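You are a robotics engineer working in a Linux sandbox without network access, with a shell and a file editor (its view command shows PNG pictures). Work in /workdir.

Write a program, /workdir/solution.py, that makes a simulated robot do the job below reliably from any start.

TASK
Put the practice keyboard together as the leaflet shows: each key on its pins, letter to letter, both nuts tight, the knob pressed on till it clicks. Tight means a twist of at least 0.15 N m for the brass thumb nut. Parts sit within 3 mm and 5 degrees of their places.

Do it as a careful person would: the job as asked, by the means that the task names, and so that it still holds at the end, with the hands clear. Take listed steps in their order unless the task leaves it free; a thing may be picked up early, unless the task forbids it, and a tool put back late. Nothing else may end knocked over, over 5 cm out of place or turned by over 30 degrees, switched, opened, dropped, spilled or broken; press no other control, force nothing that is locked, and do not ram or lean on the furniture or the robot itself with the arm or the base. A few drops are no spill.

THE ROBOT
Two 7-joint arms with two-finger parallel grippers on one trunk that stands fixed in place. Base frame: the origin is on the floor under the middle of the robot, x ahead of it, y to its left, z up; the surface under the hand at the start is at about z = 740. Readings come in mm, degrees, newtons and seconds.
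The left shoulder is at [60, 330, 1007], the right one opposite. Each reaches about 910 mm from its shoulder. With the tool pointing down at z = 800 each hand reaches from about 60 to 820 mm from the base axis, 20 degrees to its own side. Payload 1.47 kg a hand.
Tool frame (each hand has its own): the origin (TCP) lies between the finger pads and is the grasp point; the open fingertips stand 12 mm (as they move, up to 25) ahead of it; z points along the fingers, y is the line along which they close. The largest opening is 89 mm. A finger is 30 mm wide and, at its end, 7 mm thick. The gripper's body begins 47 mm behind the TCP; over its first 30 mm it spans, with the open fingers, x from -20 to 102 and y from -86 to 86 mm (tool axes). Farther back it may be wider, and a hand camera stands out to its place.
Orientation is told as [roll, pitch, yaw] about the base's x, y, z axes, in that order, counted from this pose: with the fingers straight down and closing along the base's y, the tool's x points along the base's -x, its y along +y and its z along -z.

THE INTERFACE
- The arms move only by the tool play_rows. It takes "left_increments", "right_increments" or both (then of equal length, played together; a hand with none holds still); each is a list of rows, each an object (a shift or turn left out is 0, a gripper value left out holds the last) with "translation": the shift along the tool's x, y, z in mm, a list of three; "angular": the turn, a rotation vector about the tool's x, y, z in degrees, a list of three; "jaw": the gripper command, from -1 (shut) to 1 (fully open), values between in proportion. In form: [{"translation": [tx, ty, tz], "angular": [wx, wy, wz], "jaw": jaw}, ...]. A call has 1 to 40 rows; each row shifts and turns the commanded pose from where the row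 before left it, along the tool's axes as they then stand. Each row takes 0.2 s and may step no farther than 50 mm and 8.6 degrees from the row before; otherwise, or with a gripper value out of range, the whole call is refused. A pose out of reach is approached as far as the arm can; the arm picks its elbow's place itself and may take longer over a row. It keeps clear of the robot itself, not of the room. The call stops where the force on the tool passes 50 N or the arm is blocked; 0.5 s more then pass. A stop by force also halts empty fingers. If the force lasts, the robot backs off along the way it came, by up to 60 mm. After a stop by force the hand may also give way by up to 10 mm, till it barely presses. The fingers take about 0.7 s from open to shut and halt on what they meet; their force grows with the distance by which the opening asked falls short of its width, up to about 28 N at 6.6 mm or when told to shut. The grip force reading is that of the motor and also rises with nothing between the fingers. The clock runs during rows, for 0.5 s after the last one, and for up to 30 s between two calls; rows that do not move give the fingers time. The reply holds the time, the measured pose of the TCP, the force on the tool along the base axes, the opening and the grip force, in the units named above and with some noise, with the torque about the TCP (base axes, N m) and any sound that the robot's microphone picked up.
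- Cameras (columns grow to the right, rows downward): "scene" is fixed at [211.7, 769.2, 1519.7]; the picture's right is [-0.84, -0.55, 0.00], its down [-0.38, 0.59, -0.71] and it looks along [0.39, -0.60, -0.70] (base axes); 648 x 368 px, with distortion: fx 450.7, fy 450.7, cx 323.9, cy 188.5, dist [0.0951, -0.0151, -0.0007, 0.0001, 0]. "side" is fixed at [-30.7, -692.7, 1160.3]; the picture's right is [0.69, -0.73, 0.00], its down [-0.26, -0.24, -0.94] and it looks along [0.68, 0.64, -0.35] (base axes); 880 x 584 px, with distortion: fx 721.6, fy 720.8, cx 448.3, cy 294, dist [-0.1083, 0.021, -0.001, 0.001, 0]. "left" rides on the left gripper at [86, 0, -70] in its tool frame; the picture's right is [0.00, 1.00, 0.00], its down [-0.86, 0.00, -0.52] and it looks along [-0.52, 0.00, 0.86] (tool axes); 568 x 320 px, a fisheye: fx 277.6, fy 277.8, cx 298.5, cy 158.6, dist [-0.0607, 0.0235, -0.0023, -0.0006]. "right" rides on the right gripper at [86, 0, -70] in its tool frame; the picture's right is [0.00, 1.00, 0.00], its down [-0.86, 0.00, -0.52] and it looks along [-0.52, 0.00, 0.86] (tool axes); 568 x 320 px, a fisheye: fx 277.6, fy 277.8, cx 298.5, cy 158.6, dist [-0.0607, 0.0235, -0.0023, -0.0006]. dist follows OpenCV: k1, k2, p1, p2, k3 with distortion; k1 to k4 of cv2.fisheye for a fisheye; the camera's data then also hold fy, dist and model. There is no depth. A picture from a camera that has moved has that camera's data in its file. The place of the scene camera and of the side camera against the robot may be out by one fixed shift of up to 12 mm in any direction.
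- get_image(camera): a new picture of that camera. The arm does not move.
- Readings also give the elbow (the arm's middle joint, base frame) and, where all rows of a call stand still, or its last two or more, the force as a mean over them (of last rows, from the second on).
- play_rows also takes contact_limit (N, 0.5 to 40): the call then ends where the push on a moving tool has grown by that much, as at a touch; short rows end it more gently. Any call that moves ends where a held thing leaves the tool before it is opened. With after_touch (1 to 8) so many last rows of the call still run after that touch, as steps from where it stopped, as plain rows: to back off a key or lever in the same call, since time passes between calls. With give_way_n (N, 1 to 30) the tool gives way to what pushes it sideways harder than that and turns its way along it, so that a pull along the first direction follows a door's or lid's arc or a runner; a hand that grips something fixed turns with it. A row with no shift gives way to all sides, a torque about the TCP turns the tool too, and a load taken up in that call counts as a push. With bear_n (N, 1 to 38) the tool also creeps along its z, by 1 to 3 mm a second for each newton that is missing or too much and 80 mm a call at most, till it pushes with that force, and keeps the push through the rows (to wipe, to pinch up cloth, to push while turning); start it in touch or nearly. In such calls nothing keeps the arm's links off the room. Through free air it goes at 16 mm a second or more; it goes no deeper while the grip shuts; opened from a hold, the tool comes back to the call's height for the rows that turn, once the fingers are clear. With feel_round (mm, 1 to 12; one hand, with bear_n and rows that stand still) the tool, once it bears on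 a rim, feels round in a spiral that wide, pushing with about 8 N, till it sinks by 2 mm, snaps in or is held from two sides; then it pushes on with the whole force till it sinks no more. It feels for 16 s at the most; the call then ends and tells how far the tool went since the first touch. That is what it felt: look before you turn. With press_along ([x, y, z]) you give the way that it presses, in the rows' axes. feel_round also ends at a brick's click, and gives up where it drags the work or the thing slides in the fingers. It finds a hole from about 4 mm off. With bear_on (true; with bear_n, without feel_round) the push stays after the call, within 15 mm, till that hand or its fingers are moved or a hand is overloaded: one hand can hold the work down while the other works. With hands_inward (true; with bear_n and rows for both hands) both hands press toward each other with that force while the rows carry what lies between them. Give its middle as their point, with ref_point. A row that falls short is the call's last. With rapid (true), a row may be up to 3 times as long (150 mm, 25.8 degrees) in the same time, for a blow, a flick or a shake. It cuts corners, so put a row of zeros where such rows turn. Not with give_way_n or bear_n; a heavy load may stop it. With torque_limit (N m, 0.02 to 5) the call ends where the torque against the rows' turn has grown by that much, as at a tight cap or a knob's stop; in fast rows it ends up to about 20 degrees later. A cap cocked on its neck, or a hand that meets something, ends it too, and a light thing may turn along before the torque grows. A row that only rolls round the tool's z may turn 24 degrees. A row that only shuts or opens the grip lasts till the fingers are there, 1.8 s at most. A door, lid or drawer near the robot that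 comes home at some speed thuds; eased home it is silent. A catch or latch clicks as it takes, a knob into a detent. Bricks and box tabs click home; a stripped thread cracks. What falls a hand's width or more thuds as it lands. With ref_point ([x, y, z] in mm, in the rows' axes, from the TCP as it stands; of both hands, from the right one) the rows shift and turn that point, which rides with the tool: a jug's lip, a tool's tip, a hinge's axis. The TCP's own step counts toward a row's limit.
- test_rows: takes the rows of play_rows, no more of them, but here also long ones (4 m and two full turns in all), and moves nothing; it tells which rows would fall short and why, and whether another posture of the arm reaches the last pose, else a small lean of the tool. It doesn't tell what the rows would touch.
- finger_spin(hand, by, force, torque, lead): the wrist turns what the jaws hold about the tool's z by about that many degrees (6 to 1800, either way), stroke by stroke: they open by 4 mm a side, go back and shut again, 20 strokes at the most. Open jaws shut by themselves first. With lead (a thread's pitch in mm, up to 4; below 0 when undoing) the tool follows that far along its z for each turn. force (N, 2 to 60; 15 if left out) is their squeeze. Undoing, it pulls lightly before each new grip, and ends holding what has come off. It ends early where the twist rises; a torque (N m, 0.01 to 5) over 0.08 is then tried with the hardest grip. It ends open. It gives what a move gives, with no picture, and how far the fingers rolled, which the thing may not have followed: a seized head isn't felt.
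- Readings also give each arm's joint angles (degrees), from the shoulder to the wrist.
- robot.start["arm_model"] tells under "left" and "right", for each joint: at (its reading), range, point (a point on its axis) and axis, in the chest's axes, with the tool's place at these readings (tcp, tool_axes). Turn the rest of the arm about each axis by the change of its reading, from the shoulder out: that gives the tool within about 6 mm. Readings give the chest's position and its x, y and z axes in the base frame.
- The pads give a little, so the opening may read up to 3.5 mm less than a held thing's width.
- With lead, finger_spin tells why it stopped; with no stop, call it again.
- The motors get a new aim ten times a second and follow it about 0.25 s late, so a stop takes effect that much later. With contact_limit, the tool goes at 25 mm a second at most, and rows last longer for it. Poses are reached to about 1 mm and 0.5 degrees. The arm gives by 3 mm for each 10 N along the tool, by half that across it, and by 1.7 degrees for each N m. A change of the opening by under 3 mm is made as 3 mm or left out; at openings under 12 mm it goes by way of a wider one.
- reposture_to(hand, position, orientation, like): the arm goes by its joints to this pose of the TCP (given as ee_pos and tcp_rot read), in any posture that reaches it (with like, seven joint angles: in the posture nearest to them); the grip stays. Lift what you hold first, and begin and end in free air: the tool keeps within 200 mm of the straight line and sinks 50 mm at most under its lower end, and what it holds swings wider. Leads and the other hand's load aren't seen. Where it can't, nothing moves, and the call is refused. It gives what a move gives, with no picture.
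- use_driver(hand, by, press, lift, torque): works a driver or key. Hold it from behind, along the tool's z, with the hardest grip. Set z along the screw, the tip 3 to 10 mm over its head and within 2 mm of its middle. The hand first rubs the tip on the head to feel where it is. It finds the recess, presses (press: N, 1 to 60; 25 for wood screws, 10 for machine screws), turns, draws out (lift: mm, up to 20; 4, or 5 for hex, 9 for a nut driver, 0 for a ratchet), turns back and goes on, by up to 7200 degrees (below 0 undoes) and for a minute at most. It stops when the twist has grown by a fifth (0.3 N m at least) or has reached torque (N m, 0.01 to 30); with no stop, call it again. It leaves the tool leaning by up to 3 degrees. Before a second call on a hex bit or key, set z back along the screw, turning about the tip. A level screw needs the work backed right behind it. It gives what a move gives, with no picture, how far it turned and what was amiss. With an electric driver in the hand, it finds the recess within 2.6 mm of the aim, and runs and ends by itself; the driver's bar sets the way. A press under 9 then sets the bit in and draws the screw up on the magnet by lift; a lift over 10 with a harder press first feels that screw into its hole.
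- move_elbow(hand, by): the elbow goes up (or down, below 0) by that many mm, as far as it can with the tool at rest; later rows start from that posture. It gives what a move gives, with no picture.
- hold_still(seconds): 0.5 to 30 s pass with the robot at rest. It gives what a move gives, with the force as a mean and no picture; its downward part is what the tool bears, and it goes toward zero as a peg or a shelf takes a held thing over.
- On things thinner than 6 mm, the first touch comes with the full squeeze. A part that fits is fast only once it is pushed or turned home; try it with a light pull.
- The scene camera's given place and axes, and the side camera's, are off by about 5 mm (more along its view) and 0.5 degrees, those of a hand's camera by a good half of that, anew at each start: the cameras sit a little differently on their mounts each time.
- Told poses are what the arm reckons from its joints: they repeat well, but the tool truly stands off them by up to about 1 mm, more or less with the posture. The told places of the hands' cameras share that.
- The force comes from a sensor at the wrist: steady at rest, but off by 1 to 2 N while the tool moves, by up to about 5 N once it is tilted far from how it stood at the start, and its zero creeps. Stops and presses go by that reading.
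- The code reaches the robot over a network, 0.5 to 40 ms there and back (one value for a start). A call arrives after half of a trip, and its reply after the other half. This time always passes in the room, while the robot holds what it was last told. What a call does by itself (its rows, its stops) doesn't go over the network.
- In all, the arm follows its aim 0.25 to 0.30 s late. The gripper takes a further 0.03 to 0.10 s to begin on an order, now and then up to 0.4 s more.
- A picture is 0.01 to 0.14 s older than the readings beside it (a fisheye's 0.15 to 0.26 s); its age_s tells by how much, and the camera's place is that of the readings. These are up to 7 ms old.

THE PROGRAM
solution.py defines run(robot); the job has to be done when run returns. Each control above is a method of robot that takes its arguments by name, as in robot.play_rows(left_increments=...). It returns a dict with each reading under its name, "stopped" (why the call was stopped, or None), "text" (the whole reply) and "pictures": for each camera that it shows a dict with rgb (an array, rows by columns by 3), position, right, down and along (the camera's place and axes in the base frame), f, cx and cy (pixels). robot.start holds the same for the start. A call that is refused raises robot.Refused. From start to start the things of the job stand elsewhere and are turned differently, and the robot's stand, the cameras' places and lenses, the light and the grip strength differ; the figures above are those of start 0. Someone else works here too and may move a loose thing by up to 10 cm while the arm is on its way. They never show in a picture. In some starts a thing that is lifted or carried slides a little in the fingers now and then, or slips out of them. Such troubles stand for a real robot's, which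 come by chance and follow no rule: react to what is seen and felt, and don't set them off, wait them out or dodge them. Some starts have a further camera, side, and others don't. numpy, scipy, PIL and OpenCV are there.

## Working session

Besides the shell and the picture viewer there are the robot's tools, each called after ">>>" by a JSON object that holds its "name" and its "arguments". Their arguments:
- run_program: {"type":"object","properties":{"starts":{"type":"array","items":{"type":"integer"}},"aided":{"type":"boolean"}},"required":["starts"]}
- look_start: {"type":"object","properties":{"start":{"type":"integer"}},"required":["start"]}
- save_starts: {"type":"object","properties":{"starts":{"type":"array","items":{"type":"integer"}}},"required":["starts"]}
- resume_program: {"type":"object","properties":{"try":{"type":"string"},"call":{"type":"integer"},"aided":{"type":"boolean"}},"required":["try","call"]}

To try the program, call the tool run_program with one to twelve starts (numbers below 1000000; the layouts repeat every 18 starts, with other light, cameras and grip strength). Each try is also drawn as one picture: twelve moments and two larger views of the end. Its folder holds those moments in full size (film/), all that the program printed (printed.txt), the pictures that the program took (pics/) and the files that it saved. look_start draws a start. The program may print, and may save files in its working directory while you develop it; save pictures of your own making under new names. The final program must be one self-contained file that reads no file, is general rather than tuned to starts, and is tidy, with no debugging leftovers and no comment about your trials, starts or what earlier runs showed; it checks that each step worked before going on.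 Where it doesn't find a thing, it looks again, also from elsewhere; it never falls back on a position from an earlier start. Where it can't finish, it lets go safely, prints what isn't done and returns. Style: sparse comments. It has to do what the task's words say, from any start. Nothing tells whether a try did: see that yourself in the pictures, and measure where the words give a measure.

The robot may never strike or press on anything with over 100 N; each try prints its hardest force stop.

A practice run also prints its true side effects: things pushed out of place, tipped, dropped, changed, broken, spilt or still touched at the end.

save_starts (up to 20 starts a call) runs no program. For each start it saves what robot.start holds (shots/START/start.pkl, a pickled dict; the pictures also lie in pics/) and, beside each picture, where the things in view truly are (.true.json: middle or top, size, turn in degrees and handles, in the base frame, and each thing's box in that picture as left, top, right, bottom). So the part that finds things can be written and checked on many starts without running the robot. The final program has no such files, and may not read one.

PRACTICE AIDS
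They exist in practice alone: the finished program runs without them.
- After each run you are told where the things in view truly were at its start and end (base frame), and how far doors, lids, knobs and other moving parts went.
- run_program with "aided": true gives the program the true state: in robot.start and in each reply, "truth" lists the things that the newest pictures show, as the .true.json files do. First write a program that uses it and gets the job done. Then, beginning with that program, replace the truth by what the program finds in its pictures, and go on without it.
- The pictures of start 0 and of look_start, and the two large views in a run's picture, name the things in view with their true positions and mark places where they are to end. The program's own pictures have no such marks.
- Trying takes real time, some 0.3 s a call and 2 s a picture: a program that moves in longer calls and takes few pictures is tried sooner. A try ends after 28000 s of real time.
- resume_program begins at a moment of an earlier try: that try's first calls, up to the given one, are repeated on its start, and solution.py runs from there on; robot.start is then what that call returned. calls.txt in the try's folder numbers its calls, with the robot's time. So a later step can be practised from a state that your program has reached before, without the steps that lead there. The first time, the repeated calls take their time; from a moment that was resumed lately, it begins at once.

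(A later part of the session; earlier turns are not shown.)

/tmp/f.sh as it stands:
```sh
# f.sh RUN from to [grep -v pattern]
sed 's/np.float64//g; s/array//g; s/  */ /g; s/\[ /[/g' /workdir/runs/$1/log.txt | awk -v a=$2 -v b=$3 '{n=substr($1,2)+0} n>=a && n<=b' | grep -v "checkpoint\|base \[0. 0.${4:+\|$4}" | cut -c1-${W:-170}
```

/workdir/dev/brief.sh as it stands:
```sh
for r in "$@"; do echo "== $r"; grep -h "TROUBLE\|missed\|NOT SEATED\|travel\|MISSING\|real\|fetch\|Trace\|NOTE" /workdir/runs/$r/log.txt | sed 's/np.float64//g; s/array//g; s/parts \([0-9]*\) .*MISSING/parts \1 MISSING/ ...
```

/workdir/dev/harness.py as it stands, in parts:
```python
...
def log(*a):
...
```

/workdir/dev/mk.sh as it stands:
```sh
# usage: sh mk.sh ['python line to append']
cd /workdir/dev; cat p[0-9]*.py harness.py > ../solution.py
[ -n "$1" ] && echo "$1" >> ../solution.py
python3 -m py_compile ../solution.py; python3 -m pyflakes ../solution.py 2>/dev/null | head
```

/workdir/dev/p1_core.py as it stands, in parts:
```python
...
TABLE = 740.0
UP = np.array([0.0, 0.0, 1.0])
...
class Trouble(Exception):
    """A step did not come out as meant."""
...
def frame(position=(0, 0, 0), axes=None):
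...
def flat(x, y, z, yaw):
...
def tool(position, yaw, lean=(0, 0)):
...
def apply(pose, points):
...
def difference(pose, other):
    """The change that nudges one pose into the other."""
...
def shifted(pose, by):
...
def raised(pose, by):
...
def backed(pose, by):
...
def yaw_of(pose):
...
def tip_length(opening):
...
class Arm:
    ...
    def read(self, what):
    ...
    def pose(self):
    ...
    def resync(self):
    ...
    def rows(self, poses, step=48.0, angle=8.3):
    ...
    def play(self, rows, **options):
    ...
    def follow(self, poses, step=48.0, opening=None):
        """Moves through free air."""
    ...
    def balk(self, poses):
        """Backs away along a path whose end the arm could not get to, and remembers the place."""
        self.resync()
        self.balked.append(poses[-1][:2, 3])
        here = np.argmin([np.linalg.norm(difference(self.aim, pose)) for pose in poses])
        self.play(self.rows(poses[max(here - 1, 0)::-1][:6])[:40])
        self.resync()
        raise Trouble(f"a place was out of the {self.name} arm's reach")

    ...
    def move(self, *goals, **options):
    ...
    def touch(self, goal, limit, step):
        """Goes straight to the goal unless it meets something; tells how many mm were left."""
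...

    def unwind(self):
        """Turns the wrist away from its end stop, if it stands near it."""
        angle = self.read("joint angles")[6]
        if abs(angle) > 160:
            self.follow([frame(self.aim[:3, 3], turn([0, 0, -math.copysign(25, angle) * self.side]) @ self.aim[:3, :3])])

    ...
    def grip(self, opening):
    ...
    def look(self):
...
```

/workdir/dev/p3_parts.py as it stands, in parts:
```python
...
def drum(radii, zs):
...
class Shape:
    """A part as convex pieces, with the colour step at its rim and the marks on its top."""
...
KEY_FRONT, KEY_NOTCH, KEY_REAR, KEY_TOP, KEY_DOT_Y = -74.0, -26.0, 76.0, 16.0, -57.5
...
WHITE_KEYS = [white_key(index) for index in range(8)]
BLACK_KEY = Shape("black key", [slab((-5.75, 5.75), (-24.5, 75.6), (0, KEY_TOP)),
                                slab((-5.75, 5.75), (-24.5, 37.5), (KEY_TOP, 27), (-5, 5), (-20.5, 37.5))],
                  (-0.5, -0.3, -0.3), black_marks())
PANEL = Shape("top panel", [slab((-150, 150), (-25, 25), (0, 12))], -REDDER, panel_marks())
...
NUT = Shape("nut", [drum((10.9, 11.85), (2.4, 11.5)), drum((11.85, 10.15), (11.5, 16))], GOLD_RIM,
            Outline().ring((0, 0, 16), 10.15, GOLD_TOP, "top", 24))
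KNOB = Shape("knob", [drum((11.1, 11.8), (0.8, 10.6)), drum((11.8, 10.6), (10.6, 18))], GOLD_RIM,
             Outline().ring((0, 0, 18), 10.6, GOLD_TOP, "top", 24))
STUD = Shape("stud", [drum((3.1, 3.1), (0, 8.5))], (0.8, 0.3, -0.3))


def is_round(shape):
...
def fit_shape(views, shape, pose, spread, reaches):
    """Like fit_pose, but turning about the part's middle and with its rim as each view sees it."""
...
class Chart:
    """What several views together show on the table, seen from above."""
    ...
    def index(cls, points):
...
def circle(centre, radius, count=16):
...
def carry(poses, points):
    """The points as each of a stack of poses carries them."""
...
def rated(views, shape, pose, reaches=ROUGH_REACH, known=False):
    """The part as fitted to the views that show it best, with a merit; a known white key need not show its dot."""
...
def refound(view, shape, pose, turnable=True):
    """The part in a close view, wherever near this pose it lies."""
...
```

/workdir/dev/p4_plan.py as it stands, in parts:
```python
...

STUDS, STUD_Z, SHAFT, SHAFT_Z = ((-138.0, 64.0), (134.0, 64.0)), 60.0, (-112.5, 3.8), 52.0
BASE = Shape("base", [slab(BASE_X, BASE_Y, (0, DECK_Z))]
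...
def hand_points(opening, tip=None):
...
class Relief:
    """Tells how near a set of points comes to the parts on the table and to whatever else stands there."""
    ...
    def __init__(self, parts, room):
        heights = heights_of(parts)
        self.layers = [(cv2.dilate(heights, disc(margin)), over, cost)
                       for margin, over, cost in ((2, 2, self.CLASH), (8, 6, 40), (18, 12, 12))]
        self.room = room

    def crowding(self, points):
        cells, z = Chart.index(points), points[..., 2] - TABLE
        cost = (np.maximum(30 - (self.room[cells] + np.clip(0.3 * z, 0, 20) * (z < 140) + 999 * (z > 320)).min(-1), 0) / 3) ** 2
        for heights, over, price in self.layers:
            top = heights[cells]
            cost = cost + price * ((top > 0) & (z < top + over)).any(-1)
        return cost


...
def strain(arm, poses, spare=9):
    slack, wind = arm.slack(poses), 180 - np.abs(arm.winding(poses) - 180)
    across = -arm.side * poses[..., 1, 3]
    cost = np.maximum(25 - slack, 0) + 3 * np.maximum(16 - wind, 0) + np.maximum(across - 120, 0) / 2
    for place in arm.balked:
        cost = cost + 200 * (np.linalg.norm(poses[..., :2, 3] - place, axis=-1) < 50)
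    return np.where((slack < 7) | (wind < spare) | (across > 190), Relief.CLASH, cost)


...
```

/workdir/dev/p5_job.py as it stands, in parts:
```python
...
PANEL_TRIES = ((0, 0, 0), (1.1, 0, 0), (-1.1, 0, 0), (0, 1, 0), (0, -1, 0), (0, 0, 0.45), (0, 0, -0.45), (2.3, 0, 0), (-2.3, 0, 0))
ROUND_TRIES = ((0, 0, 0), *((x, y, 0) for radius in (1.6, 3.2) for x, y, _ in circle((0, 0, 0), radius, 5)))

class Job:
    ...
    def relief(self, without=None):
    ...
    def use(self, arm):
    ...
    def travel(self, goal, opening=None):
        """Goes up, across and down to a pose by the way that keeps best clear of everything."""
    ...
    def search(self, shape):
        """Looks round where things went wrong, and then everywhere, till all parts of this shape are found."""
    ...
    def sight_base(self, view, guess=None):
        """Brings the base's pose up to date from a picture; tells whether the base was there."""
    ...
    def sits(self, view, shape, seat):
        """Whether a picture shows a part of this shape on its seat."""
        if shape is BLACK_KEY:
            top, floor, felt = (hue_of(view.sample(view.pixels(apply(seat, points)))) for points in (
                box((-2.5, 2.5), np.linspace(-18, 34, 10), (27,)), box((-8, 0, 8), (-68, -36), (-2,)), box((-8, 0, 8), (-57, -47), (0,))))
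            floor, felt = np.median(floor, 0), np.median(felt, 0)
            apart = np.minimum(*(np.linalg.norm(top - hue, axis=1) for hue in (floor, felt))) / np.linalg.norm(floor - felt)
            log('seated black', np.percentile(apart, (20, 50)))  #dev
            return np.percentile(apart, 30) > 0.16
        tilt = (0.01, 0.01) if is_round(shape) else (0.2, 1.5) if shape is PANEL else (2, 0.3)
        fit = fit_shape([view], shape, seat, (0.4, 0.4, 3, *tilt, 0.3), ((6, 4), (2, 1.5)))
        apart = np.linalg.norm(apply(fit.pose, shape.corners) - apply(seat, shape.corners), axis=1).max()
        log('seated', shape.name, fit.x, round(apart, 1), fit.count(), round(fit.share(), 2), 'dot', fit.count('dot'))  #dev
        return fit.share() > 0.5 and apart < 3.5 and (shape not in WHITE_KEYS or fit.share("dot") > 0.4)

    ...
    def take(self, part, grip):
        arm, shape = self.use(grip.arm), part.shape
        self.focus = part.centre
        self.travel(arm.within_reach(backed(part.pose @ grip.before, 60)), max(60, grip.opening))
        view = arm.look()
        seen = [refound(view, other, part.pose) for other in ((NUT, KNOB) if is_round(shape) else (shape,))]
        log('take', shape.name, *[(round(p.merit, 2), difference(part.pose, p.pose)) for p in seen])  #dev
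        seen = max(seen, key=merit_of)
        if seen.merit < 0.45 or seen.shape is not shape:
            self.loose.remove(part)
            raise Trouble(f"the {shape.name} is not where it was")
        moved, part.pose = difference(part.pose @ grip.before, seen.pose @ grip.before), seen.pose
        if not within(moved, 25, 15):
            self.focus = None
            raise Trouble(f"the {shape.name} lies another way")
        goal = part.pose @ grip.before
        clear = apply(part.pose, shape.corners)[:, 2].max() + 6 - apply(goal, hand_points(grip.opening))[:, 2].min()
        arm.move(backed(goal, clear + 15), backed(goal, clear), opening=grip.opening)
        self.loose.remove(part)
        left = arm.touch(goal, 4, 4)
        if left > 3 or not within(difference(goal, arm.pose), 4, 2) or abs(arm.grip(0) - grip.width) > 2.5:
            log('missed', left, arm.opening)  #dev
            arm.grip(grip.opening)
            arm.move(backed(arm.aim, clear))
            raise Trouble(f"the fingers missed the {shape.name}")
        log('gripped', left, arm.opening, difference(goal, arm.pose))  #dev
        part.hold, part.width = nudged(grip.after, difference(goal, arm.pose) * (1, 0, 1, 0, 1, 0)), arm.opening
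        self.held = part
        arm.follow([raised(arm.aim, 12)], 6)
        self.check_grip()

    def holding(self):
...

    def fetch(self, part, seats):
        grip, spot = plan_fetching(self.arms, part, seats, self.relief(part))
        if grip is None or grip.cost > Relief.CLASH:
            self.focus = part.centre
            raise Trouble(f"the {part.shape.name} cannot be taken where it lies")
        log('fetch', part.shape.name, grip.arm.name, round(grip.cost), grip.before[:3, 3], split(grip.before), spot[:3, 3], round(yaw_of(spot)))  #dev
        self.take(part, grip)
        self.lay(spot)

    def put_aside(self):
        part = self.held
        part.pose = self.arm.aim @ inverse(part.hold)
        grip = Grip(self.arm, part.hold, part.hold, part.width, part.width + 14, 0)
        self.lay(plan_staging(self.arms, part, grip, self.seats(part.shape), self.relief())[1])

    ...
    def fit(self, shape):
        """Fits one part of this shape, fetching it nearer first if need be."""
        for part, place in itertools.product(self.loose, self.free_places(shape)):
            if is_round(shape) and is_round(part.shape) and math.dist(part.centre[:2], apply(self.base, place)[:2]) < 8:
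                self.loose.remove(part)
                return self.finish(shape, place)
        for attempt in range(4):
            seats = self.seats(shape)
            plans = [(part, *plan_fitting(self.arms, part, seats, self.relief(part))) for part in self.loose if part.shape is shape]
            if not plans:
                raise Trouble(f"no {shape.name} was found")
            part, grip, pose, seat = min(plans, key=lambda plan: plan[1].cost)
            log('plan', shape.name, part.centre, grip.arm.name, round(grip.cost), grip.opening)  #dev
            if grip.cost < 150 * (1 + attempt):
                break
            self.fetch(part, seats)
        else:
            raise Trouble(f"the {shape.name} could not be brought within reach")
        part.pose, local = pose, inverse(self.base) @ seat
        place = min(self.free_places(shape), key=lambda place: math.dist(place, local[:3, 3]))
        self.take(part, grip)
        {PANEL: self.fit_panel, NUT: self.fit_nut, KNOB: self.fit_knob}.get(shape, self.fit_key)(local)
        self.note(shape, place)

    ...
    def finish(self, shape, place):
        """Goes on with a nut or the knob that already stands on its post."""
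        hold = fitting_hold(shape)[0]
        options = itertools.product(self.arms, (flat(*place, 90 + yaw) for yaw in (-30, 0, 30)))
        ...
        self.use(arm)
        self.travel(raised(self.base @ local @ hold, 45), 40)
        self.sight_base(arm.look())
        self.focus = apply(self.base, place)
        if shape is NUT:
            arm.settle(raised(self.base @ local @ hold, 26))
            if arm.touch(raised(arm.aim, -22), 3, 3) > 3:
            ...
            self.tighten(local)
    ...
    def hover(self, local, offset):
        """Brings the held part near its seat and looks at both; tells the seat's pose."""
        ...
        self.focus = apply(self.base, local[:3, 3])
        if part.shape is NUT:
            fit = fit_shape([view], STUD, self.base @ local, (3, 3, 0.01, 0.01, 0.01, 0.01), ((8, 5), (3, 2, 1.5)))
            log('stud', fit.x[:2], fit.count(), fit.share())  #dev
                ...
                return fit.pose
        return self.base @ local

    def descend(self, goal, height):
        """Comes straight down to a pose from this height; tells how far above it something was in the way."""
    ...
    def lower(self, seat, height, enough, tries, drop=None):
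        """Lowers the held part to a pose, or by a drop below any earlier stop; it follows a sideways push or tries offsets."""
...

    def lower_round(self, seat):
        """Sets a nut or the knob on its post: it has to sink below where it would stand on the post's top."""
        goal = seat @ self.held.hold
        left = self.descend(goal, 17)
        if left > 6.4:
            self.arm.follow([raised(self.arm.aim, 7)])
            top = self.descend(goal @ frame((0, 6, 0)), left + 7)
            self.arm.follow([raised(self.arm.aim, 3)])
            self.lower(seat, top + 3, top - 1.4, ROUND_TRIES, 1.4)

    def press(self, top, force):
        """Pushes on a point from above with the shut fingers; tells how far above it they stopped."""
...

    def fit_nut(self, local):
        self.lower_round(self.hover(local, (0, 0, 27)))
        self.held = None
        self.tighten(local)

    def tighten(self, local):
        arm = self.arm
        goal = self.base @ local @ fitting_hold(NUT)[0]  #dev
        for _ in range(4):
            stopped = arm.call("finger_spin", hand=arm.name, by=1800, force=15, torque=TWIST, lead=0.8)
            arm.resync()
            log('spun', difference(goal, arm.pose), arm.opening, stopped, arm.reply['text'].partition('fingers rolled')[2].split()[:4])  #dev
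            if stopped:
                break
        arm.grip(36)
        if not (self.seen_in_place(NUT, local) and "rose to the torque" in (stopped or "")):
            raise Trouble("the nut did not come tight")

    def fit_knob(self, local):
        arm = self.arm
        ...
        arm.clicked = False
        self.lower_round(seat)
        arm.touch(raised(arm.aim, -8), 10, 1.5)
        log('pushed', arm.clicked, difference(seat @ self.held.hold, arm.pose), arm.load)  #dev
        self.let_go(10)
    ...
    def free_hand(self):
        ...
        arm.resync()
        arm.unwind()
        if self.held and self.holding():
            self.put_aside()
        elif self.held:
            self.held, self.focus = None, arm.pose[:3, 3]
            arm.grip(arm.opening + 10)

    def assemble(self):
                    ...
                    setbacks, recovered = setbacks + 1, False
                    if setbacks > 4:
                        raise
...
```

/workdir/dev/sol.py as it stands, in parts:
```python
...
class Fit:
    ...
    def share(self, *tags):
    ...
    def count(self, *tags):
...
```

View /tmp/a.png

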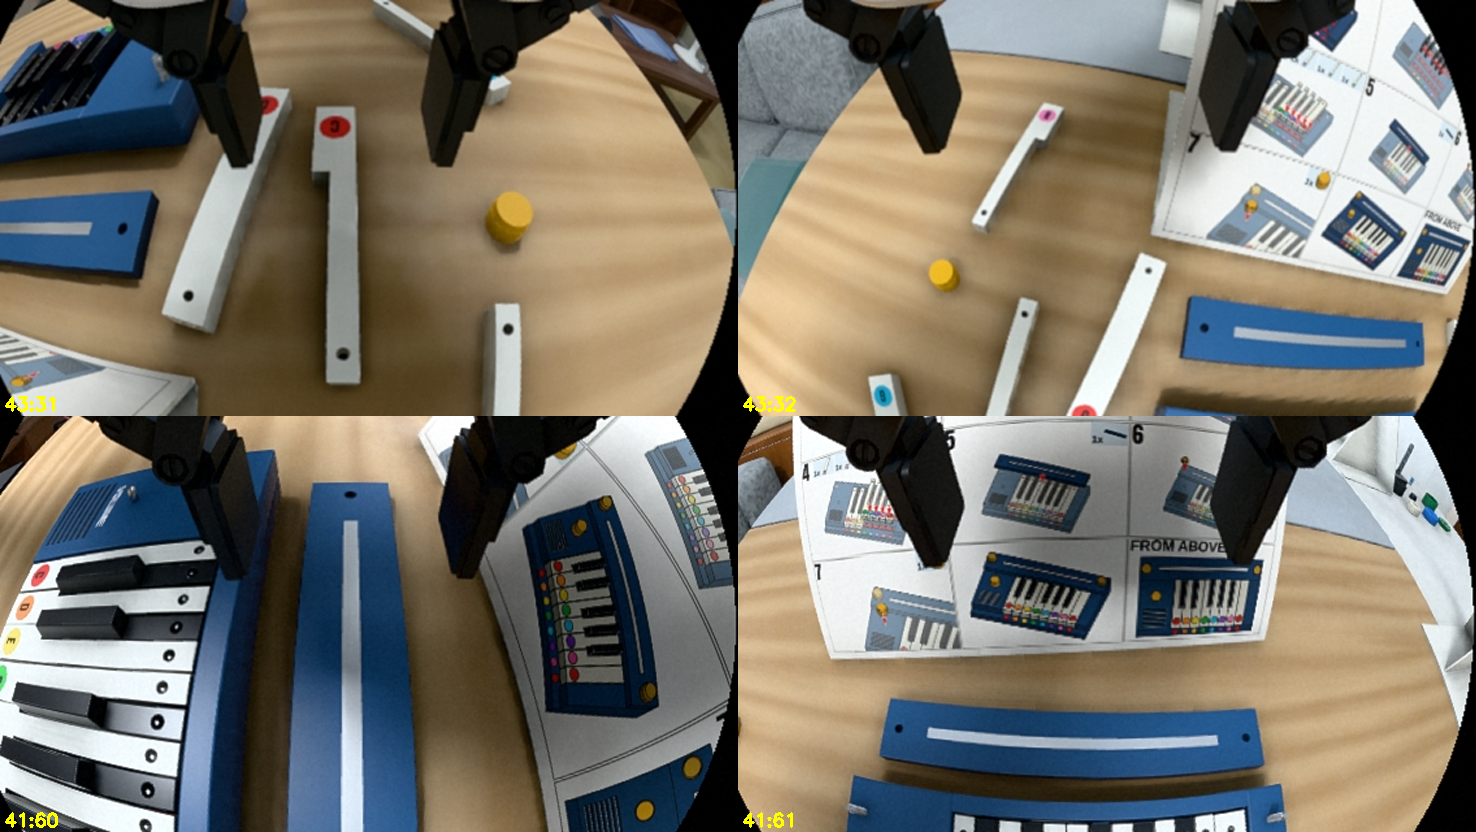

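```bash
cd /workdir/dev; python3 - <<'E'
import re
def sub(s,a,b,n=1):
    assert s.count(a)>=1,a
    return s.replace(a,b) if n==0 else s.replace(a,b,n)
s=open('p3_parts.py').read()
s=sub(s,'STUD = Shape("stud", [drum((3.1, 3.1), (0, 8.5))], (0.8, 0.3, -0.3))\n','')
open('p3_parts.py','w').write(s)

s=open('p4_plan.py').read()
s=sub(s,"((-138.0, 64.0), (134.0, 64.0))","((-137.6, 64.0), (134.3, 64.0))")
s=sub(s,"in ((2, 2, self.CLASH), (8, 6, 40), (18, 12, 12))]","in ((2, 2, self.CLASH), (4, 4, 60), (8, 6, 30), (18, 12, 12))]")
s=sub(s,'''    def crowding(self, points):
        cells, z = Chart.index(points), points[..., 2] - TABLE
''','''    def highest(self, points):
        return TABLE + self.layers[2][0][Chart.index(points)]

    def crowding(self, points):
        cells, z = Chart.index(points), points[..., 2] - TABLE
''')
s=sub(s,'''    for place in arm.balked:
        cost = cost + 200 * (np.linalg.norm(poses[..., :2, 3] - place, axis=-1) < 50)
''','''    for place, radius in arm.balked:
        cost = cost + 200 * (np.linalg.norm(poses[..., :2, 3] - place, axis=-1) < radius)
''')
s+='''

def plan_dragging(arms, part, relief):
    """The best way to draw a part into the open with the shut fingertips on its top: the cost, arm, pose and shift."""
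    shape, plans = part.shape, []
    y = 54 if shape is BLACK_KEY else -46 if shape in WHITE_KEYS else 0
    top = apply(part.pose, (0, y, KEY_TOP if shape is BLACK_KEY else shape.high[2])) + tip_length(0) * UP
    points = apply(part.pose, shape.edges.points)
    for shift in circle((0, 0, 0), 36):
        way = sum(relief.crowding(points[:, None] + share * shift).mean() for share in (0.15, 0.4, 0.7, 1, 1))
        for arm, yaw in itertools.product(arms, range(0, 360, 90)):
            start = tool(top, yaw_of(part.pose) + yaw)
            ends = np.array([start, shifted(start, shift)])
            hand = (strain(arm, ends) + relief.crowding(carry(ends, hand_points(0)))).max()
            plans.append((way + hand, arm, start, shift))
    return min(plans, key=lambda plan: plan[0])
'''
open('p4_plan.py','w').write(s)

s=open('p1_core.py').read()
s=sub(s,"self.balked.append(poses[-1][:2, 3])","self.balked.append((poses[-1][:2, 3], 50))")
s=sub(s,'''    def unwind(self):''','''    def bear(self, rows, force):
        """Plays rows while pushing along the tool."""
        stopped = self.play(rows, bear_n=force)
        self.resync()
        if stopped:
            raise Trouble(f"the {self.name} arm was stopped: {stopped}")

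    def unwind(self):''')
open('p1_core.py','w').write(s)

s=open('p5_job.py').read()
s=sub(s,'''ROUND_TRIES = ((0, 0, 0), *((x, y, 0) for radius in (1.6, 3.2) for x, y, _ in circle((0, 0, 0), radius, 5)))''',
'''ROUND_TRIES = ((0, 0, 0), *circle((0, 0, 0), 1.6, 5), *circle((0, 0, 0), 3.2, 9))''')
s=sub(s,'''        seen = [refound(view, other, part.pose) for other in ((NUT, KNOB) if is_round(shape) else (shape,))]
        log('take', shape.name, *[(round(p.merit, 2), difference(part.pose, p.pose)) for p in seen])  #dev
        seen = max(seen, key=merit_of)
        if seen.merit < 0.45 or seen.shape is not shape:
''','''        seen = refound(view, shape, part.pose)
        other = refound(view, KNOB if shape is NUT else NUT, part.pose).merit if is_round(shape) else 0
        log('take', shape.name, round(seen.merit, 2), round(other, 2), difference(part.pose, seen.pose))  #dev
        if seen.merit < max(0.45, other - 0.25):
''')
s=sub(s,'''        clear = apply(part.pose, shape.corners)[:, 2].max() + 6 - apply(goal, hand_points(grip.opening))[:, 2].min()
        arm.move(backed(goal, clear + 15), backed(goal, clear), opening=grip.opening)
''','''        points = apply(goal, hand_points(grip.opening))
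        clear = (self.relief().highest(points) - points[:, 2]).clip(apply(part.pose, shape.corners)[:, 2].max() - points[:, 2]).max() + 6
        arm.move(backed(goal, clear + 15), backed(goal, clear), opening=grip.opening)
''')
s=sub(s,'''            arm.grip(grip.opening)
            arm.move(backed(arm.aim, clear))
''','''            for each in self.arms:
                each.balked.append((goal[:2, 3], 12))
            arm.grip(grip.opening)
            arm.move(backed(arm.aim, clear))
''')
s=sub(s,'''        if grip is None or grip.cost > Relief.CLASH:
            self.focus = part.centre
            raise Trouble(f"the {part.shape.name} cannot be taken where it lies")
''','''        if grip is None or grip.cost > min(Relief.CLASH, 400 * (1 + attempt)):
            return self.drag(part)
''')
s=sub(s,"def fetch(self, part, seats):","def fetch(self, part, seats, attempt):")
s=sub(s,"self.fetch(part, seats)","self.fetch(part, seats, attempt)")
s=sub(s,'''    def put_aside(self):''','''    def drag(self, part):
        cost, arm, start, shift = plan_dragging(self.arms, part, self.relief(part))
        log('drag', part.shape.name, arm.name, round(cost), start[:3, 3], shift)  #dev
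        self.focus = part.centre
        if cost > Relief.CLASH:
            raise Trouble(f"the {part.shape.name} cannot be taken where it lies")
        self.use(arm)
        self.travel(raised(start, 30), 0)
        arm.touch(raised(start, -3), 3, 3)
        if arm.pose[2, 3] < start[2, 3] + 4:
            arm.bear(arm.rows([shifted(arm.aim, shift)], 4), 5)
        log('dragged', arm.pose[:3, 3] - start[:3, 3], arm.load)  #dev
        arm.move(raised(arm.aim, 30))
        self.loose.remove(part)
        self.search(part.shape)

    def put_aside(self):''')
a=s.index("        if part.shape is NUT:\n            fit = fit_shape([view], STUD"); b=s.index("        return self.base @ local\n\n    def descend")
s=s[:a]+s[b:]
s=sub(s,'''        self.sight_base(arm.look())
        self.focus = apply(self.base, place)
''','''        view = arm.look()
        self.sight_base(view)
        self.focus = apply(self.base, place)
        if max(rated([view], shape, raised(self.base @ local, height)).merit for height in (1, 5)) < 0.45:
            raise Trouble(f"the {shape.name} is not where it was")
''')
a=s.index("    def lower_round"); b=s.index("    def press(")
s=s[:a]+s[b:]
a=s.index("    def fit_nut"); b=s.index("    def tighten")
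s=s[:a]+'''    def fit_nut(self, local):
        """Turns the nut on its stud under a light push till a light pull shows that the thread has taken."""
        arm, height = self.arm, 17
        seat = self.hover(local, (0, 0, 27))
        seat = seat @ flat(0, 0, 0, max(0, 150 - arm.wind) * (arm.side > 0))
        for offset in ROUND_TRIES:
            goal = shifted(seat, offset) @ self.held.hold
            height = self.descend(goal, height) + 5
            arm.bear([{"angular": [0, 0, 15]}] * 8, 4)
            log('borne', arm.pose[2, 3] - goal[2, 3], arm.load)  #dev
            arm.follow([raised(arm.aim, 1.5)])
            if arm.touch(raised(arm.aim, 7), 4.5, 1.2):
                log('caught', arm.pose[2, 3] - goal[2, 3], arm.load)  #dev
                self.held = None
                return self.tighten(local)
            log('free', arm.pose[2, 3] - goal[2, 3], arm.load)  #dev
        raise Trouble("the nut did not take its thread")

'''+s[b:]
s=sub(s,'''        self.lower_round(seat)
        arm.touch(raised(arm.aim, -8), 10, 1.5)
''','''        goal = seat @ self.held.hold
        left = self.descend(goal, 17)
        if left > 6.4:
            arm.follow([raised(arm.aim, 7)])
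            top = self.descend(goal @ frame((0, 6, 0)), left + 7)
            arm.follow([raised(arm.aim, 3)])
            self.lower(seat, top + 3, top - 1.4, ROUND_TRIES, 1.4)
        arm.touch(raised(arm.aim, -8), 10, 1.5)
''')
s=sub(s,'''        return fit.share() > 0.5 and apart < 3.5 and''','''        share, gap = (0.35, 5) if shape is PANEL else (0.5, 3.5)
        return fit.share() > share and apart < gap and''')
s=sub(s,'''        arm.unwind()
        if self.held and self.holding():
            self.put_aside()
        elif self.held:
            self.held, self.focus = None, arm.pose[:3, 3]
            arm.grip(arm.opening + 10)
''','''        if self.held and self.holding() and not arm.touch(raised(arm.aim, 20 * (arm.aim[2, 3] < TABLE + 120) + 1), 6, 2):
            arm.unwind()
            return self.put_aside()
        if self.held:
            self.held, self.focus = None, arm.pose[:3, 3]
            arm.grip(arm.opening + 10)
        arm.touch(raised(arm.aim, max(1, TABLE + 120 - arm.aim[2, 3])), 8, 5)
        arm.unwind()
''')
s=sub(s,"if setbacks > 4:","if setbacks > 6:")
open('p5_job.py','w').write(s)
E
sh mk.sh "SKIP = ('black key','low C','D','E','F','G','A','B','high C')"
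```

```text
(no output)
```

>>> {"name": "run_program", "arguments": {"starts": [53,41,39,36]}}

```text
start 53: the program ran to its end; ended at 557 s after 182 calls; force stops 0; side effects: none; picture: runs/016_start53/film.png
truly, at the start (base frame, mm): low c piano key middle [782.0, 306.0, 748.0], turned 78.0 degrees; black piano key middle [408.0, 25.0, 753.0], turned 26.0 degrees; note d piano key middle [385.0, -305.0, 748.0], turned 109.0 degrees; black piano key middle [608.0, -143.0, 753.0], turned 106.0 degrees; note e piano key middle [605.0, 450.0, 748.0], turned -90.0 degrees; note f piano key middle [816.0, -270.0, 748.0], turned -72.0 degrees; black piano key middle [577.0, -290.0, 753.0], turned -70.0 degrees; note g piano key middle [505.0, 352.0, 748.0], turned 97.0 degrees; black piano key middle [392.0, 192.0, 753.0], turned -12.0 degrees; note a piano key middle [397.0, -129.0, 748.0], turned -51.0 degrees; black piano key middle [733.0, -141.0, 753.0], turned 90.0 degrees; note b piano key middle [753.0, 468.0, 748.0], turned -162.0 degrees; high c piano key middle [616.0, 285.0, 748.0], turned -85.0 degrees; top panel middle [744.0, 58.0, 746.0], turned -87.0 degrees; brass thumb nut middle [597.0, -195.0, 748.0], turned -30.0 degrees; brass thumb nut middle [613.0, -394.0, 748.0], turned -108.0 degrees
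truly, at the end (base frame, mm): low c piano key middle [782.0, 306.0, 748.0], turned 78.0 degrees; black piano key middle [408.0, 25.0, 753.0], turned 26.0 degrees; note d piano key middle [385.0, -305.0, 748.0], turned 109.0 degrees; black piano key middle [608.0, -143.0, 753.0], turned 106.0 degrees; note e piano key middle [605.0, 450.0, 748.0], turned -90.0 degrees; note f piano key middle [816.0, -270.0, 748.0], turned -72.0 degrees; black piano key middle [577.0, -290.0, 753.0], turned -70.0 degrees; note g piano key middle [505.0, 352.0, 748.0], turned 97.0 degrees; black piano key middle [392.0, 192.0, 753.0], turned -12.0 degrees; note a piano key middle [397.0, -129.0, 748.0], turned -51.0 degrees; black piano key middle [733.0, -141.0, 753.0], turned 90.0 degrees; note b piano key middle [753.0, 468.0, 748.0], turned -162.0 degrees; high c piano key middle [616.0, 285.0, 748.0], turned -85.0 degrees; top panel middle [637.0, 40.0, 785.0], turned -90.0 degrees; brass thumb nut middle [639.0, -95.0, 799.0], turned 3.0 degrees; brass thumb nut middle [638.0, 177.0, 799.0], turned 70.0 degrees

start 41: the program ran to its end; ended at 1398 s after 839 calls; force stops 0; side effects: none; picture: runs/016_start41/film.png
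truly, at the start (base frame, mm): low c piano key middle [607.0, 324.0, 748.0], turned 102.0 degrees; black piano key middle [440.0, 127.0, 753.0], turned 5.0 degrees; note d piano key middle [722.0, -278.0, 748.0], turned 171.0 degrees; black piano key middle [359.0, -69.0, 753.0], turned -77.0 degrees; note e piano key middle [716.0, 536.0, 748.0], turned 97.0 degrees; note f piano key middle [704.0, -161.0, 748.0], turned -94.0 degrees; black piano key middle [530.0, -297.0, 753.0], turned 102.0 degrees; note g piano key middle [328.0, 333.0, 748.0], turned -146.0 degrees; black piano key middle [444.0, 532.0, 753.0], turned -126.0 degrees; note a piano key middle [538.0, -217.0, 748.0], turned 59.0 degrees; black piano key middle [412.0, 36.0, 753.0], turned 106.0 degrees; note b piano key middle [540.0, 529.0, 748.0], turned 2.0 degrees; high c piano key middle [724.0, 391.0, 748.0], turned 96.0 degrees; top panel middle [710.0, 86.0, 746.0], turned -90.0 degrees; brass thumb nut middle [376.0, -256.0, 748.0], turned -59.0 degrees; brass thumb nut middle [533.0, -361.0, 748.0], turned -120.0 degrees
truly, at the end (base frame, mm): low c piano key middle [607.0, 324.0, 748.0], turned 102.0 degrees; black piano key middle [440.0, 127.0, 753.0], turned 5.0 degrees; note d piano key middle [722.0, -278.0, 748.0], turned 171.0 degrees; black piano key middle [359.0, -69.0, 753.0], turned -77.0 degrees; note e piano key middle [716.0, 536.0, 748.0], turned 97.0 degrees; note f piano key middle [704.0, -161.0, 748.0], turned -94.0 degrees; black piano key middle [530.0, -297.0, 753.0], turned 102.0 degrees; note g piano key middle [328.0, 333.0, 748.0], turned -146.0 degrees; black piano key middle [444.0, 532.0, 753.0], turned -126.0 degrees; note a piano key middle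 [538.0, -217.0, 748.0], turned 59.0 degrees; black piano key middle [412.0, 36.0, 753.0], turned 106.0 degrees; note b piano key middle [540.0, 529.0, 748.0], turned 2.0 degrees; high c piano key middle [724.0, 391.0, 748.0], turned 96.0 degrees; top panel middle [640.0, 90.0, 785.0], turned -90.0 degrees; brass thumb nut middle [697.0, -97.0, 748.0], turned 41.0 degrees; brass thumb nut middle [533.0, -361.0, 748.0], turned -120.0 degrees
Not done: the nut did not take its thread

start 39: the program ran to its end; ended at 518 s after 164 calls; force stops 0; side effects: none; picture: runs/016_start39/film.png
truly, at the start (base frame, mm): low c piano key middle [685.0, 342.0, 748.0], turned -83.0 degrees; black piano key middle [539.0, 337.0, 753.0], turned -75.0 degrees; note d piano key middle [477.0, -148.0, 748.0], turned 69.0 degrees; black piano key middle [741.0, -321.0, 753.0], turned -138.0 degrees; note e piano key middle [511.0, 387.0, 748.0], turned -89.0 degrees; note f piano key middle [762.0, -154.0, 748.0], turned -71.0 degrees; black piano key middle [345.0, -188.0, 753.0], turned 31.0 degrees; note g piano key middle [370.0, 250.0, 748.0], turned 67.0 degrees; black piano key middle [572.0, 433.0, 753.0], turned -77.0 degrees; note a piano key middle [778.0, -235.0, 748.0], turned -94.0 degrees; black piano key middle [481.0, -318.0, 753.0], turned -102.0 degrees; note b piano key middle [832.0, 456.0, 748.0], turned 129.0 degrees; high c piano key middle [705.0, 295.0, 748.0], turned -90.0 degrees; top panel middle [740.0, 112.0, 746.0], turned -82.0 degrees; brass thumb nut middle [619.0, -206.0, 748.0], turned 20.0 degrees; brass thumb nut middle [706.0, -83.0, 748.0], turned 163.0 degrees
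truly, at the end (base frame, mm): low c piano key middle [685.0, 342.0, 748.0], turned -83.0 degrees; black piano key middle [539.0, 337.0, 753.0], turned -75.0 degrees; note d piano key middle [477.0, -148.0, 748.0], turned 69.0 degrees; black piano key middle [741.0, -321.0, 753.0], turned -138.0 degrees; note e piano key middle [511.0, 387.0, 748.0], turned -89.0 degrees; note f piano key middle [762.0, -154.0, 748.0], turned -71.0 degrees; black piano key middle [345.0, -188.0, 753.0], turned 31.0 degrees; note g piano key middle [370.0, 250.0, 748.0], turned 67.0 degrees; black piano key middle [572.0, 433.0, 753.0], turned -77.0 degrees; note a piano key middle [778.0, -235.0, 748.0], turned -94.0 degrees; black piano key middle [481.0, -318.0, 753.0], turned -102.0 degrees; note b piano key middle [832.0, 456.0, 748.0], turned 129.0 degrees; high c piano key middle [705.0, 295.0, 748.0], turned -90.0 degrees; top panel middle [638.0, 91.0, 785.0], turned -89.0 degrees; brass thumb nut middle [636.0, 226.0, 799.0], turned 65.0 degrees; brass thumb nut middle [639.0, -46.0, 799.0], turned 148.0 degrees

start 36: the program ran to its end; ended at 561 s after 189 calls; force stops 0; side effects: none; picture: runs/016_start36/film.png
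truly, at the start (base frame, mm): low c piano key middle [885.0, 386.0, 748.0], turned -158.0 degrees; black piano key middle [683.0, 232.0, 753.0], turned 113.0 degrees; note d piano key middle [497.0, -327.0, 748.0], turned -81.0 degrees; black piano key middle [476.0, 138.0, 753.0], turned -36.0 degrees; note e piano key middle [576.0, 349.0, 748.0], turned -94.0 degrees; note f piano key middle [768.0, -241.0, 748.0], turned 82.0 degrees; black piano key middle [684.0, -383.0, 753.0], turned -149.0 degrees; note g piano key middle [453.0, 291.0, 748.0], turned 90.0 degrees; black piano key middle [662.0, 419.0, 753.0], turned 77.0 degrees; note a piano key middle [572.0, -186.0, 748.0], turned -97.0 degrees; black piano key middle [751.0, -158.0, 753.0], turned -119.0 degrees; note b piano key middle [644.0, 514.0, 748.0], turned 71.0 degrees; high c piano key middle [710.0, 297.0, 748.0], turned -93.0 degrees; top panel middle [800.0, 43.0, 746.0], turned -84.0 degrees; brass thumb nut middle [884.0, -251.0, 748.0], turned 121.0 degrees; brass thumb nut middle [772.0, -297.0, 748.0], turned 18.0 degrees
truly, at the end (base frame, mm): low c piano key middle [885.0, 386.0, 748.0], turned -158.0 degrees; black piano key middle [683.0, 232.0, 753.0], turned 113.0 degrees; note d piano key middle [497.0, -327.0, 748.0], turned -81.0 degrees; black piano key middle [476.0, 138.0, 753.0], turned -36.0 degrees; note e piano key middle [576.0, 349.0, 748.0], turned -94.0 degrees; note f piano key middle [768.0, -241.0, 748.0], turned 82.0 degrees; black piano key middle [684.0, -383.0, 753.0], turned -149.0 degrees; note g piano key middle [453.0, 291.0, 748.0], turned 90.0 degrees; black piano key middle [662.0, 419.0, 753.0], turned 77.0 degrees; note a piano key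 middle [572.0, -186.0, 748.0], turned -97.0 degrees; black piano key middle [751.0, -158.0, 753.0], turned -119.0 degrees; note b piano key middle [644.0, 514.0, 748.0], turned 71.0 degrees; high c piano key middle [710.0, 297.0, 748.0], turned -93.0 degrees; top panel middle [688.0, 40.0, 785.0], turned -90.0 degrees; brass thumb nut middle [688.0, 176.0, 799.0], turned 168.0 degrees; brass thumb nut middle [688.0, -96.0, 799.0], turned 67.0 degrees
```

```bash
cd /workdir; for s in 53 39 36 41; do echo == $s; sed -n '/plan nut/,$p' runs/016_start$s/log.txt | sed 's/np.float64//g; s/array//g; s/  */ /g; s/\[ /[/g' | grep "down\|borne\|caught\|free\|TROUBLE\|held\|real\|take" | cut -c1-120 | head -42; done; tail -1 runs/016_start41/log.txt
```

```text
== 53
[84 126] take nut 0.88 0.53 [-0.38 -0.26 -0.22 0. -0. 0.42]
[91 136] held [0.3 -0.08 0.08 0.01 0. 0. ] 30 0.81 dot 0 23.1
[96 141] down 5.3 [-0.3 0.54 -5.35 0. -0.1 -0.08] [0.7 0.4 -2.2 -0.03 -0.07 -0.01]
[97 143] borne 4.7480107790612465 [-4.6 -1.8 4.6 -0.01 -0.03 0.01]
[99 146] caught 4.8480107790611555 [-1.3 0.2 -1.4 0.02 0.02 -0.01]
[110 306] take nut 0.76 0.54 [0.83 0.28 -0.13 0. -0. 0.44]
[123 334] take nut 0.88 0.5 [0.88 -1.24 -0.17 0. 0. 0.24]
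[130 343] held [0.39 -0.71 -0.61 -0. -0.02 0. ] 20 0.56 dot 0 23.7
[135 351] down 5.3 [-0.41 0.21 -5.33 -0.2 -0.1 -0.07] [0.5 -0.3 -1.9 -0.04 -0.04 -0.01]
[136 354] borne 4.828131324508263 [0.1 -0.6 3.8 -0.01 -0.03 0. ]
[138 356] caught 5.028131324508308 [-0.1 -0.5 0.4 0.04 -0.05 -0.05]
[148 510] take knob 0.94 0.63 [-0.31 -0.22 -0.12 0. 0. 0.43]
[155 520] held [-0.23 -0.24 -0.33 -0. -0. -0. ] 33 0.87 dot 0 23.7
[160 524] down 8.4 [-0.33 -0.14 -8.37 -0.1 -0. 0.14] [-0.6 -0.1 0. 0.01 -0.03 -0.02]
[163 527] down 11.1 [-0.11 -0.13 -11.07 -0.1 -0. 0.14] [0. 0. 0.5 -0.01 -0.02 -0.01]
[166 531] down 1.5 [0.1 0.11 -1.47 -0.1 -0. 0.14] [-0.3 0.2 0.8 -0.03 -0.04 -0.01]
[182 557] real 671.119934797287 cpu 22.736026122
== 39
[76 113] take nut 0.73 0.45 [0.36 -0.36 -0.05 0. 0. -0.14]
[83 121] held [0.53 0.19 -0.5 0.01 -0.02 0. ] 29 0.74 dot 0 24.0
[88 126] down 5.5 [-0.5 -0.31 -5.49 -0.1 -0.1 0.26] [0.3 0. 0.4 -0.01 0.02 0. ]
[89 129] borne 5.086992451082892 [-6.3 -3. 3.1 -0.01 0.09 0.03]
[91 131] caught 5.086992451082892 [-1.5 -0.8 -1.3 0.03 0.02 0.01]
[102 287] take nut 0.76 0.52 [0.27 0.43 -0.05 0. -0. -0.39]
[115 318] take nut 0.89 0.54 [-0.32 0.42 0.02 0. 0. 0.35]
[122 328] held [0.23 -0.1 -0.17 0.01 -0.01 0. ] 34 0.92 dot 0 23.6
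[127 334] down 5.6 [0.7 0.54 -5.61 0.2 -0.1 -0.26] [0. 0.6 0. -0.07 0.04 0.01]
[128 336] borne 5.215781115915888 [1.2 1.9 3.5 0.07 -0.03 0.03]
[130 338] caught 5.1157811159158655 [-0.9 2.5 0.5 -0.02 0.02 0. ]
[140 484] take knob 0.88 0.59 [-0.29 0.13 -0.06 0. 0. -0.05]
[147 495] held [-0.13 -0.1 0.02 -0.01 -0.01 0. ] 29 0.78 dot 0 23.6
[152 501] down 1.0 [0.39 -0.19 -0.99 -0.1 -0.4 0.28] [0.2 0. -0.1 0. 0.01 0.01]
[164 518] real 657.8640620708466 cpu 22.38362608
== 36
[92 135] take nut 0.68 0.5 [-0.03 -0. -0.07 -0. -0. -0.27]
[99 145] held [0.05 0.33 -0.11 0.01 0.01 0. ] 31 0.79 dot 0 23.6
[104 150] down 5.4 [-0.22 -0.37 -5.42 -0.3 -0.2 -0.18] [0.1 0. 0.6 -0.04 0.01 -0.02]
[105 152] borne 5.01900528384715 [-2.2 -0.5 3.6 -0.03 -0.02 0.01]
[107 154] caught 5.01900528384715 [-1. -0.3 -0.6 0.02 -0.01 -0.02]
[119 310] take nut 0.75 0.93 [1.91 0.31 -0.13 0. 0. 0. ]
[131 340] take nut 0.84 0.54 [-0.65 -1.41 -0.26 0. 0. 0.19]
[138 349] held [0.38 0.32 -0.24 0.01 -0.01 0. ] 31 0.84 dot 0 24.0
[143 354] down 5.4 [-0.35 -0.09 -5.44 -0. -0.2 -0.22] [1. -0.1 -1.5 -0.07 -0.09 0.01]
[144 356] borne 5.136795373216501 [-0.4 0.6 3.1 0.1 0.07 0.02]
[146 358] caught 5.136795373216501 [0.1 0.5 0.9 0.13 0.01 0.01]
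[156 511] take knob 0.68 0.45 [0.45 1.19 0.1 -0. -0. -0.11]
[167 530] take knob 0.97 0.51 [-1.5 -0.81 -0.21 0. -0. -0.44]
[174 539] held [-0.35 0.5 -0.76 0. -0.01 0. ] 29 0.81 dot 0 23.2
[177 543] down 1.2 [0.11 -0.31 -1.19 0. -0.1 -0.01] [0.1 0.2 1.2 0. 0.03 -0.01]
[189 561] real 684.1610040664673 cpu 22.502031748
== 41
[93 154] take nut 0.84 0.54 [-0.06 0.4 -0.19 -0. 0. 0.01]
[98 160] TROUBLE the right arm was stopped: stopped in row 7 (right hand): the held thing left the tool; the commanded p
[113 183] take nut 0.71 0.54 [-0.21 0.16 -0.21 0. -0. -0.46]
[120 192] held [0.01 -0.26 -1.28 0. 0. 0. ] 12 0.29 dot 0 24.2
[120 192] TROUBLE the nut has shifted in the fingers [638.6 -46.8 847.1]
[138 224] take nut 0.65 0.51 [-0.14 0.37 -0.09 0. -0. -0.31]
[145 232] held [0.02 0. -1.24 0. 0. 0. ] 13 0.33 dot 0 23.8
[150 237] down 7.5 [-0.87 0.27 -7.46 -0.1 0.1 -0.26] [0.2 -0.1 0.4 -0.01 0.08 0. ]
[151 240] borne 7.45545532606036 [0.4 0. 3. -0.02 0.07 0. ]
[153 242] free 13.555455326060383 [0.3 -0.2 -0.6 0.03 0.05 -0.01]
[158 251] down 7.4 [-0.33 -0.4 -7.36 0.1 -0.2 -0.36] [0.7 0. -0.1 0.02 0.06 -0.01]
[159 253] borne 7.255455326060428 [-0.7 -1.3 2.5 -0.03 0.02 0. ]
[161 255] free 13.45545532606036 [0.3 0.1 -1. -0.02 0.05 0. ]
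[166 264] down 7.6 [-0.13 0.35 -7.56 0.2 0.2 0.04] [0.5 0.2 -0.1 -0.05 0.06 0. ]
[167 266] borne 7.45545532606036 [1.3 -1.5 3.7 -0.02 0.02 0.01]
[169 268] free 13.355455326060337 [0.4 0. -0.7 -0.01 0.07 -0.01]
[174 277] down 7.5 [-0.28 0.89 -7.46 0.4 0.2 0.34] [-0.2 -0.4 0.5 0.01 0.01 -0.01]
[175 279] borne 7.255455326060428 [1.6 -0.6 3.7 -0.01 0.01 0.01]
[177 282] free 13.255455326060428 [0.1 -0.1 -0.7 0.01 0.01 0. ]
[182 290] down 7.6 [-0.6 -0.28 -7.56 -0. 0.6 0.04] [0.2 0. 0.4 -0.01 0.01 0. ]
[183 293] borne 7.155455326060405 [0.6 0.2 4.4 0. 0.04 0.01]
[185 295] free 13.355455326060337 [0.1 0.2 -0.6 -0.02 0.03 -0.01]
[190 304] down 7.3 [-0.89 0.6 -7.26 0.1 0.1 0.14] [0.4 0.1 0.1 -0.02 0.05 0.01]
[191 306] borne 7.255455326060428 [0.8 -0.3 2.8 -0.01 0.06 0. ]
[193 308] free 14.155455326060405 [0.2 0.1 -0.5 -0.02 0.03 0. ]
[198 317] down 7.2 [-0.09 0.47 -7.16 -0.5 -0. 0.34] [0.5 0.3 0.1 -0.04 0.06 0.01]
[199 319] borne 7.155455326060405 [0.4 -0.2 3.7 -0.02 0.04 -0.01]
[201 322] free 13.355455326060337 [0.2 -0.1 -0.8 0.01 0.04 0. ]
[206 330] down 7.3 [0.08 1.29 -7.26 0.1 -0. -0.06] [0. 0.3 0.4 -0.06 -0.01 0. ]
[207 332] borne 7.0554553260603825 [-0.3 -1.3 4.7 -0.07 0.06 0. ]
[209 335] free 13.355455326060337 [0.4 0.1 -1. -0.01 0.07 0. ]
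[212 342] down 7.4 [0.13 -0.06 -7.36 -0.1 0.1 0.04] [0.4 0.2 0.2 -0.04 0.03 0. ]
[213 344] borne 7.355455326060337 [0.3 -2.2 5.2 -0.11 0.04 0. ]
[215 346] free 12.95545532606036 [-0.1 0.1 -0.8 -0.01 -0.03 0. ]
[220 355] down 7.2 [0.34 0.17 -7.15 -0.3 -0.2 -0.26] [0.3 0.1 0.2 -0.02 0.03 0.01]
[221 357] borne 7.155455326060405 [1.5 -0.7 3.3 -0.01 0.03 0.01]
[223 360] free 12.655455326060405 [0.2 -0.3 -0.7 0.03 0.05 -0.01]
[228 368] down 7.2 [0.49 0.73 -7.15 0.3 -0.1 -0.26] [0.3 0. 0. 0.01 0. -0.01]
[229 370] borne 7.155455326060405 [0.4 -0.3 3. -0.06 -0.04 -0.01]
[231 373] free 11.95545532606036 [0.1 0.1 -1. -0.04 0.01 -0.01]
[236 381] down 7.3 [-0.43 0.03 -7.26 0.2 0.2 0.04] [-0.1 -0.4 0.2 0. 0.02 0. ]
[237 383] borne 7.255455326060428 [0.4 0.7 3.1 -0.01 0.03 -0.01]
[839 1398] real 2400.9653861522675 cpu 76.732973393
```

```bash
cd /workdir; W=170 sh /tmp/f.sh 016_start41 90 121 "base" ; python3 /tmp/c.py 016_start41 96 99 100; python3 /tmp/m.py -c 3 -s 1 016_start41:$(grep "^\[1\(0[0-9]\|1[0-9]\|20\) .* view" runs/016_start41/log.txt | awk '{printf "%s,", $4}' | sed 's/,$//')
```

```text
[93 154] view 23 right
[93 154] take nut 0.84 0.54 [-0.06 0.4 -0.19 -0. 0. 0.01]
[96 157] gripped 0.0 23.0 [0.89 0.31 -0.03 -0.1 0.4 0.07]
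[98 160] TROUBLE the right arm was stopped: stopped in row 7 (right hand): the held thing left the tool; the commanded pose is now the measured one [515.4 -142.3 822. ]
[104 168] view 24 right
[107 171] view 25 right
[110 175] view 26 right
[110 175] parts 3 black key[440. 126.]1.20 black key[444. 532.]1.19 black key[359. -69.]1.16 black key[529. -297.]1.08 black key[412. 36.]1.04 low C[606. 324.]1.00 G[329.
[110 175] plan nut [408.84 -223.73 748.87] right 10 39.7
[113 183] view 27 right
[113 183] take nut 0.71 0.54 [-0.21 0.16 -0.21 0. -0. -0.46]
[116 187] gripped 0.0 24.2 [-0.17 -0.15 0.25 -0.1 0.2 0.05]
[120 192] view 28 right
[120 192] held [0.01 -0.26 -1.28 0. 0. 0. ] 12 0.29 dot 0 24.2
[120 192] TROUBLE the nut has shifted in the fingers [638.6 -46.8 847.1]
96 157.3 play {r1} [375.7 -254.9 768.8] [0.1 0.4 -45.6] [0.2 0.3 0.1] 23.0 27.8 
97 158.3 play {r2} [375.4 -254.9 780.8] [0.0 0.4 -45.6] [-0.2 -0.2 -0.5] 23.0 27.8 
98 160.2 play {r11} [515.4 -142.3 822.0] [0.0 0.4 -35.3] [0.0 -0.1 -0.3] 0.0 23.1 stopped in row 7 (right hand): the held thing left the tool; CP is now the measured one
```

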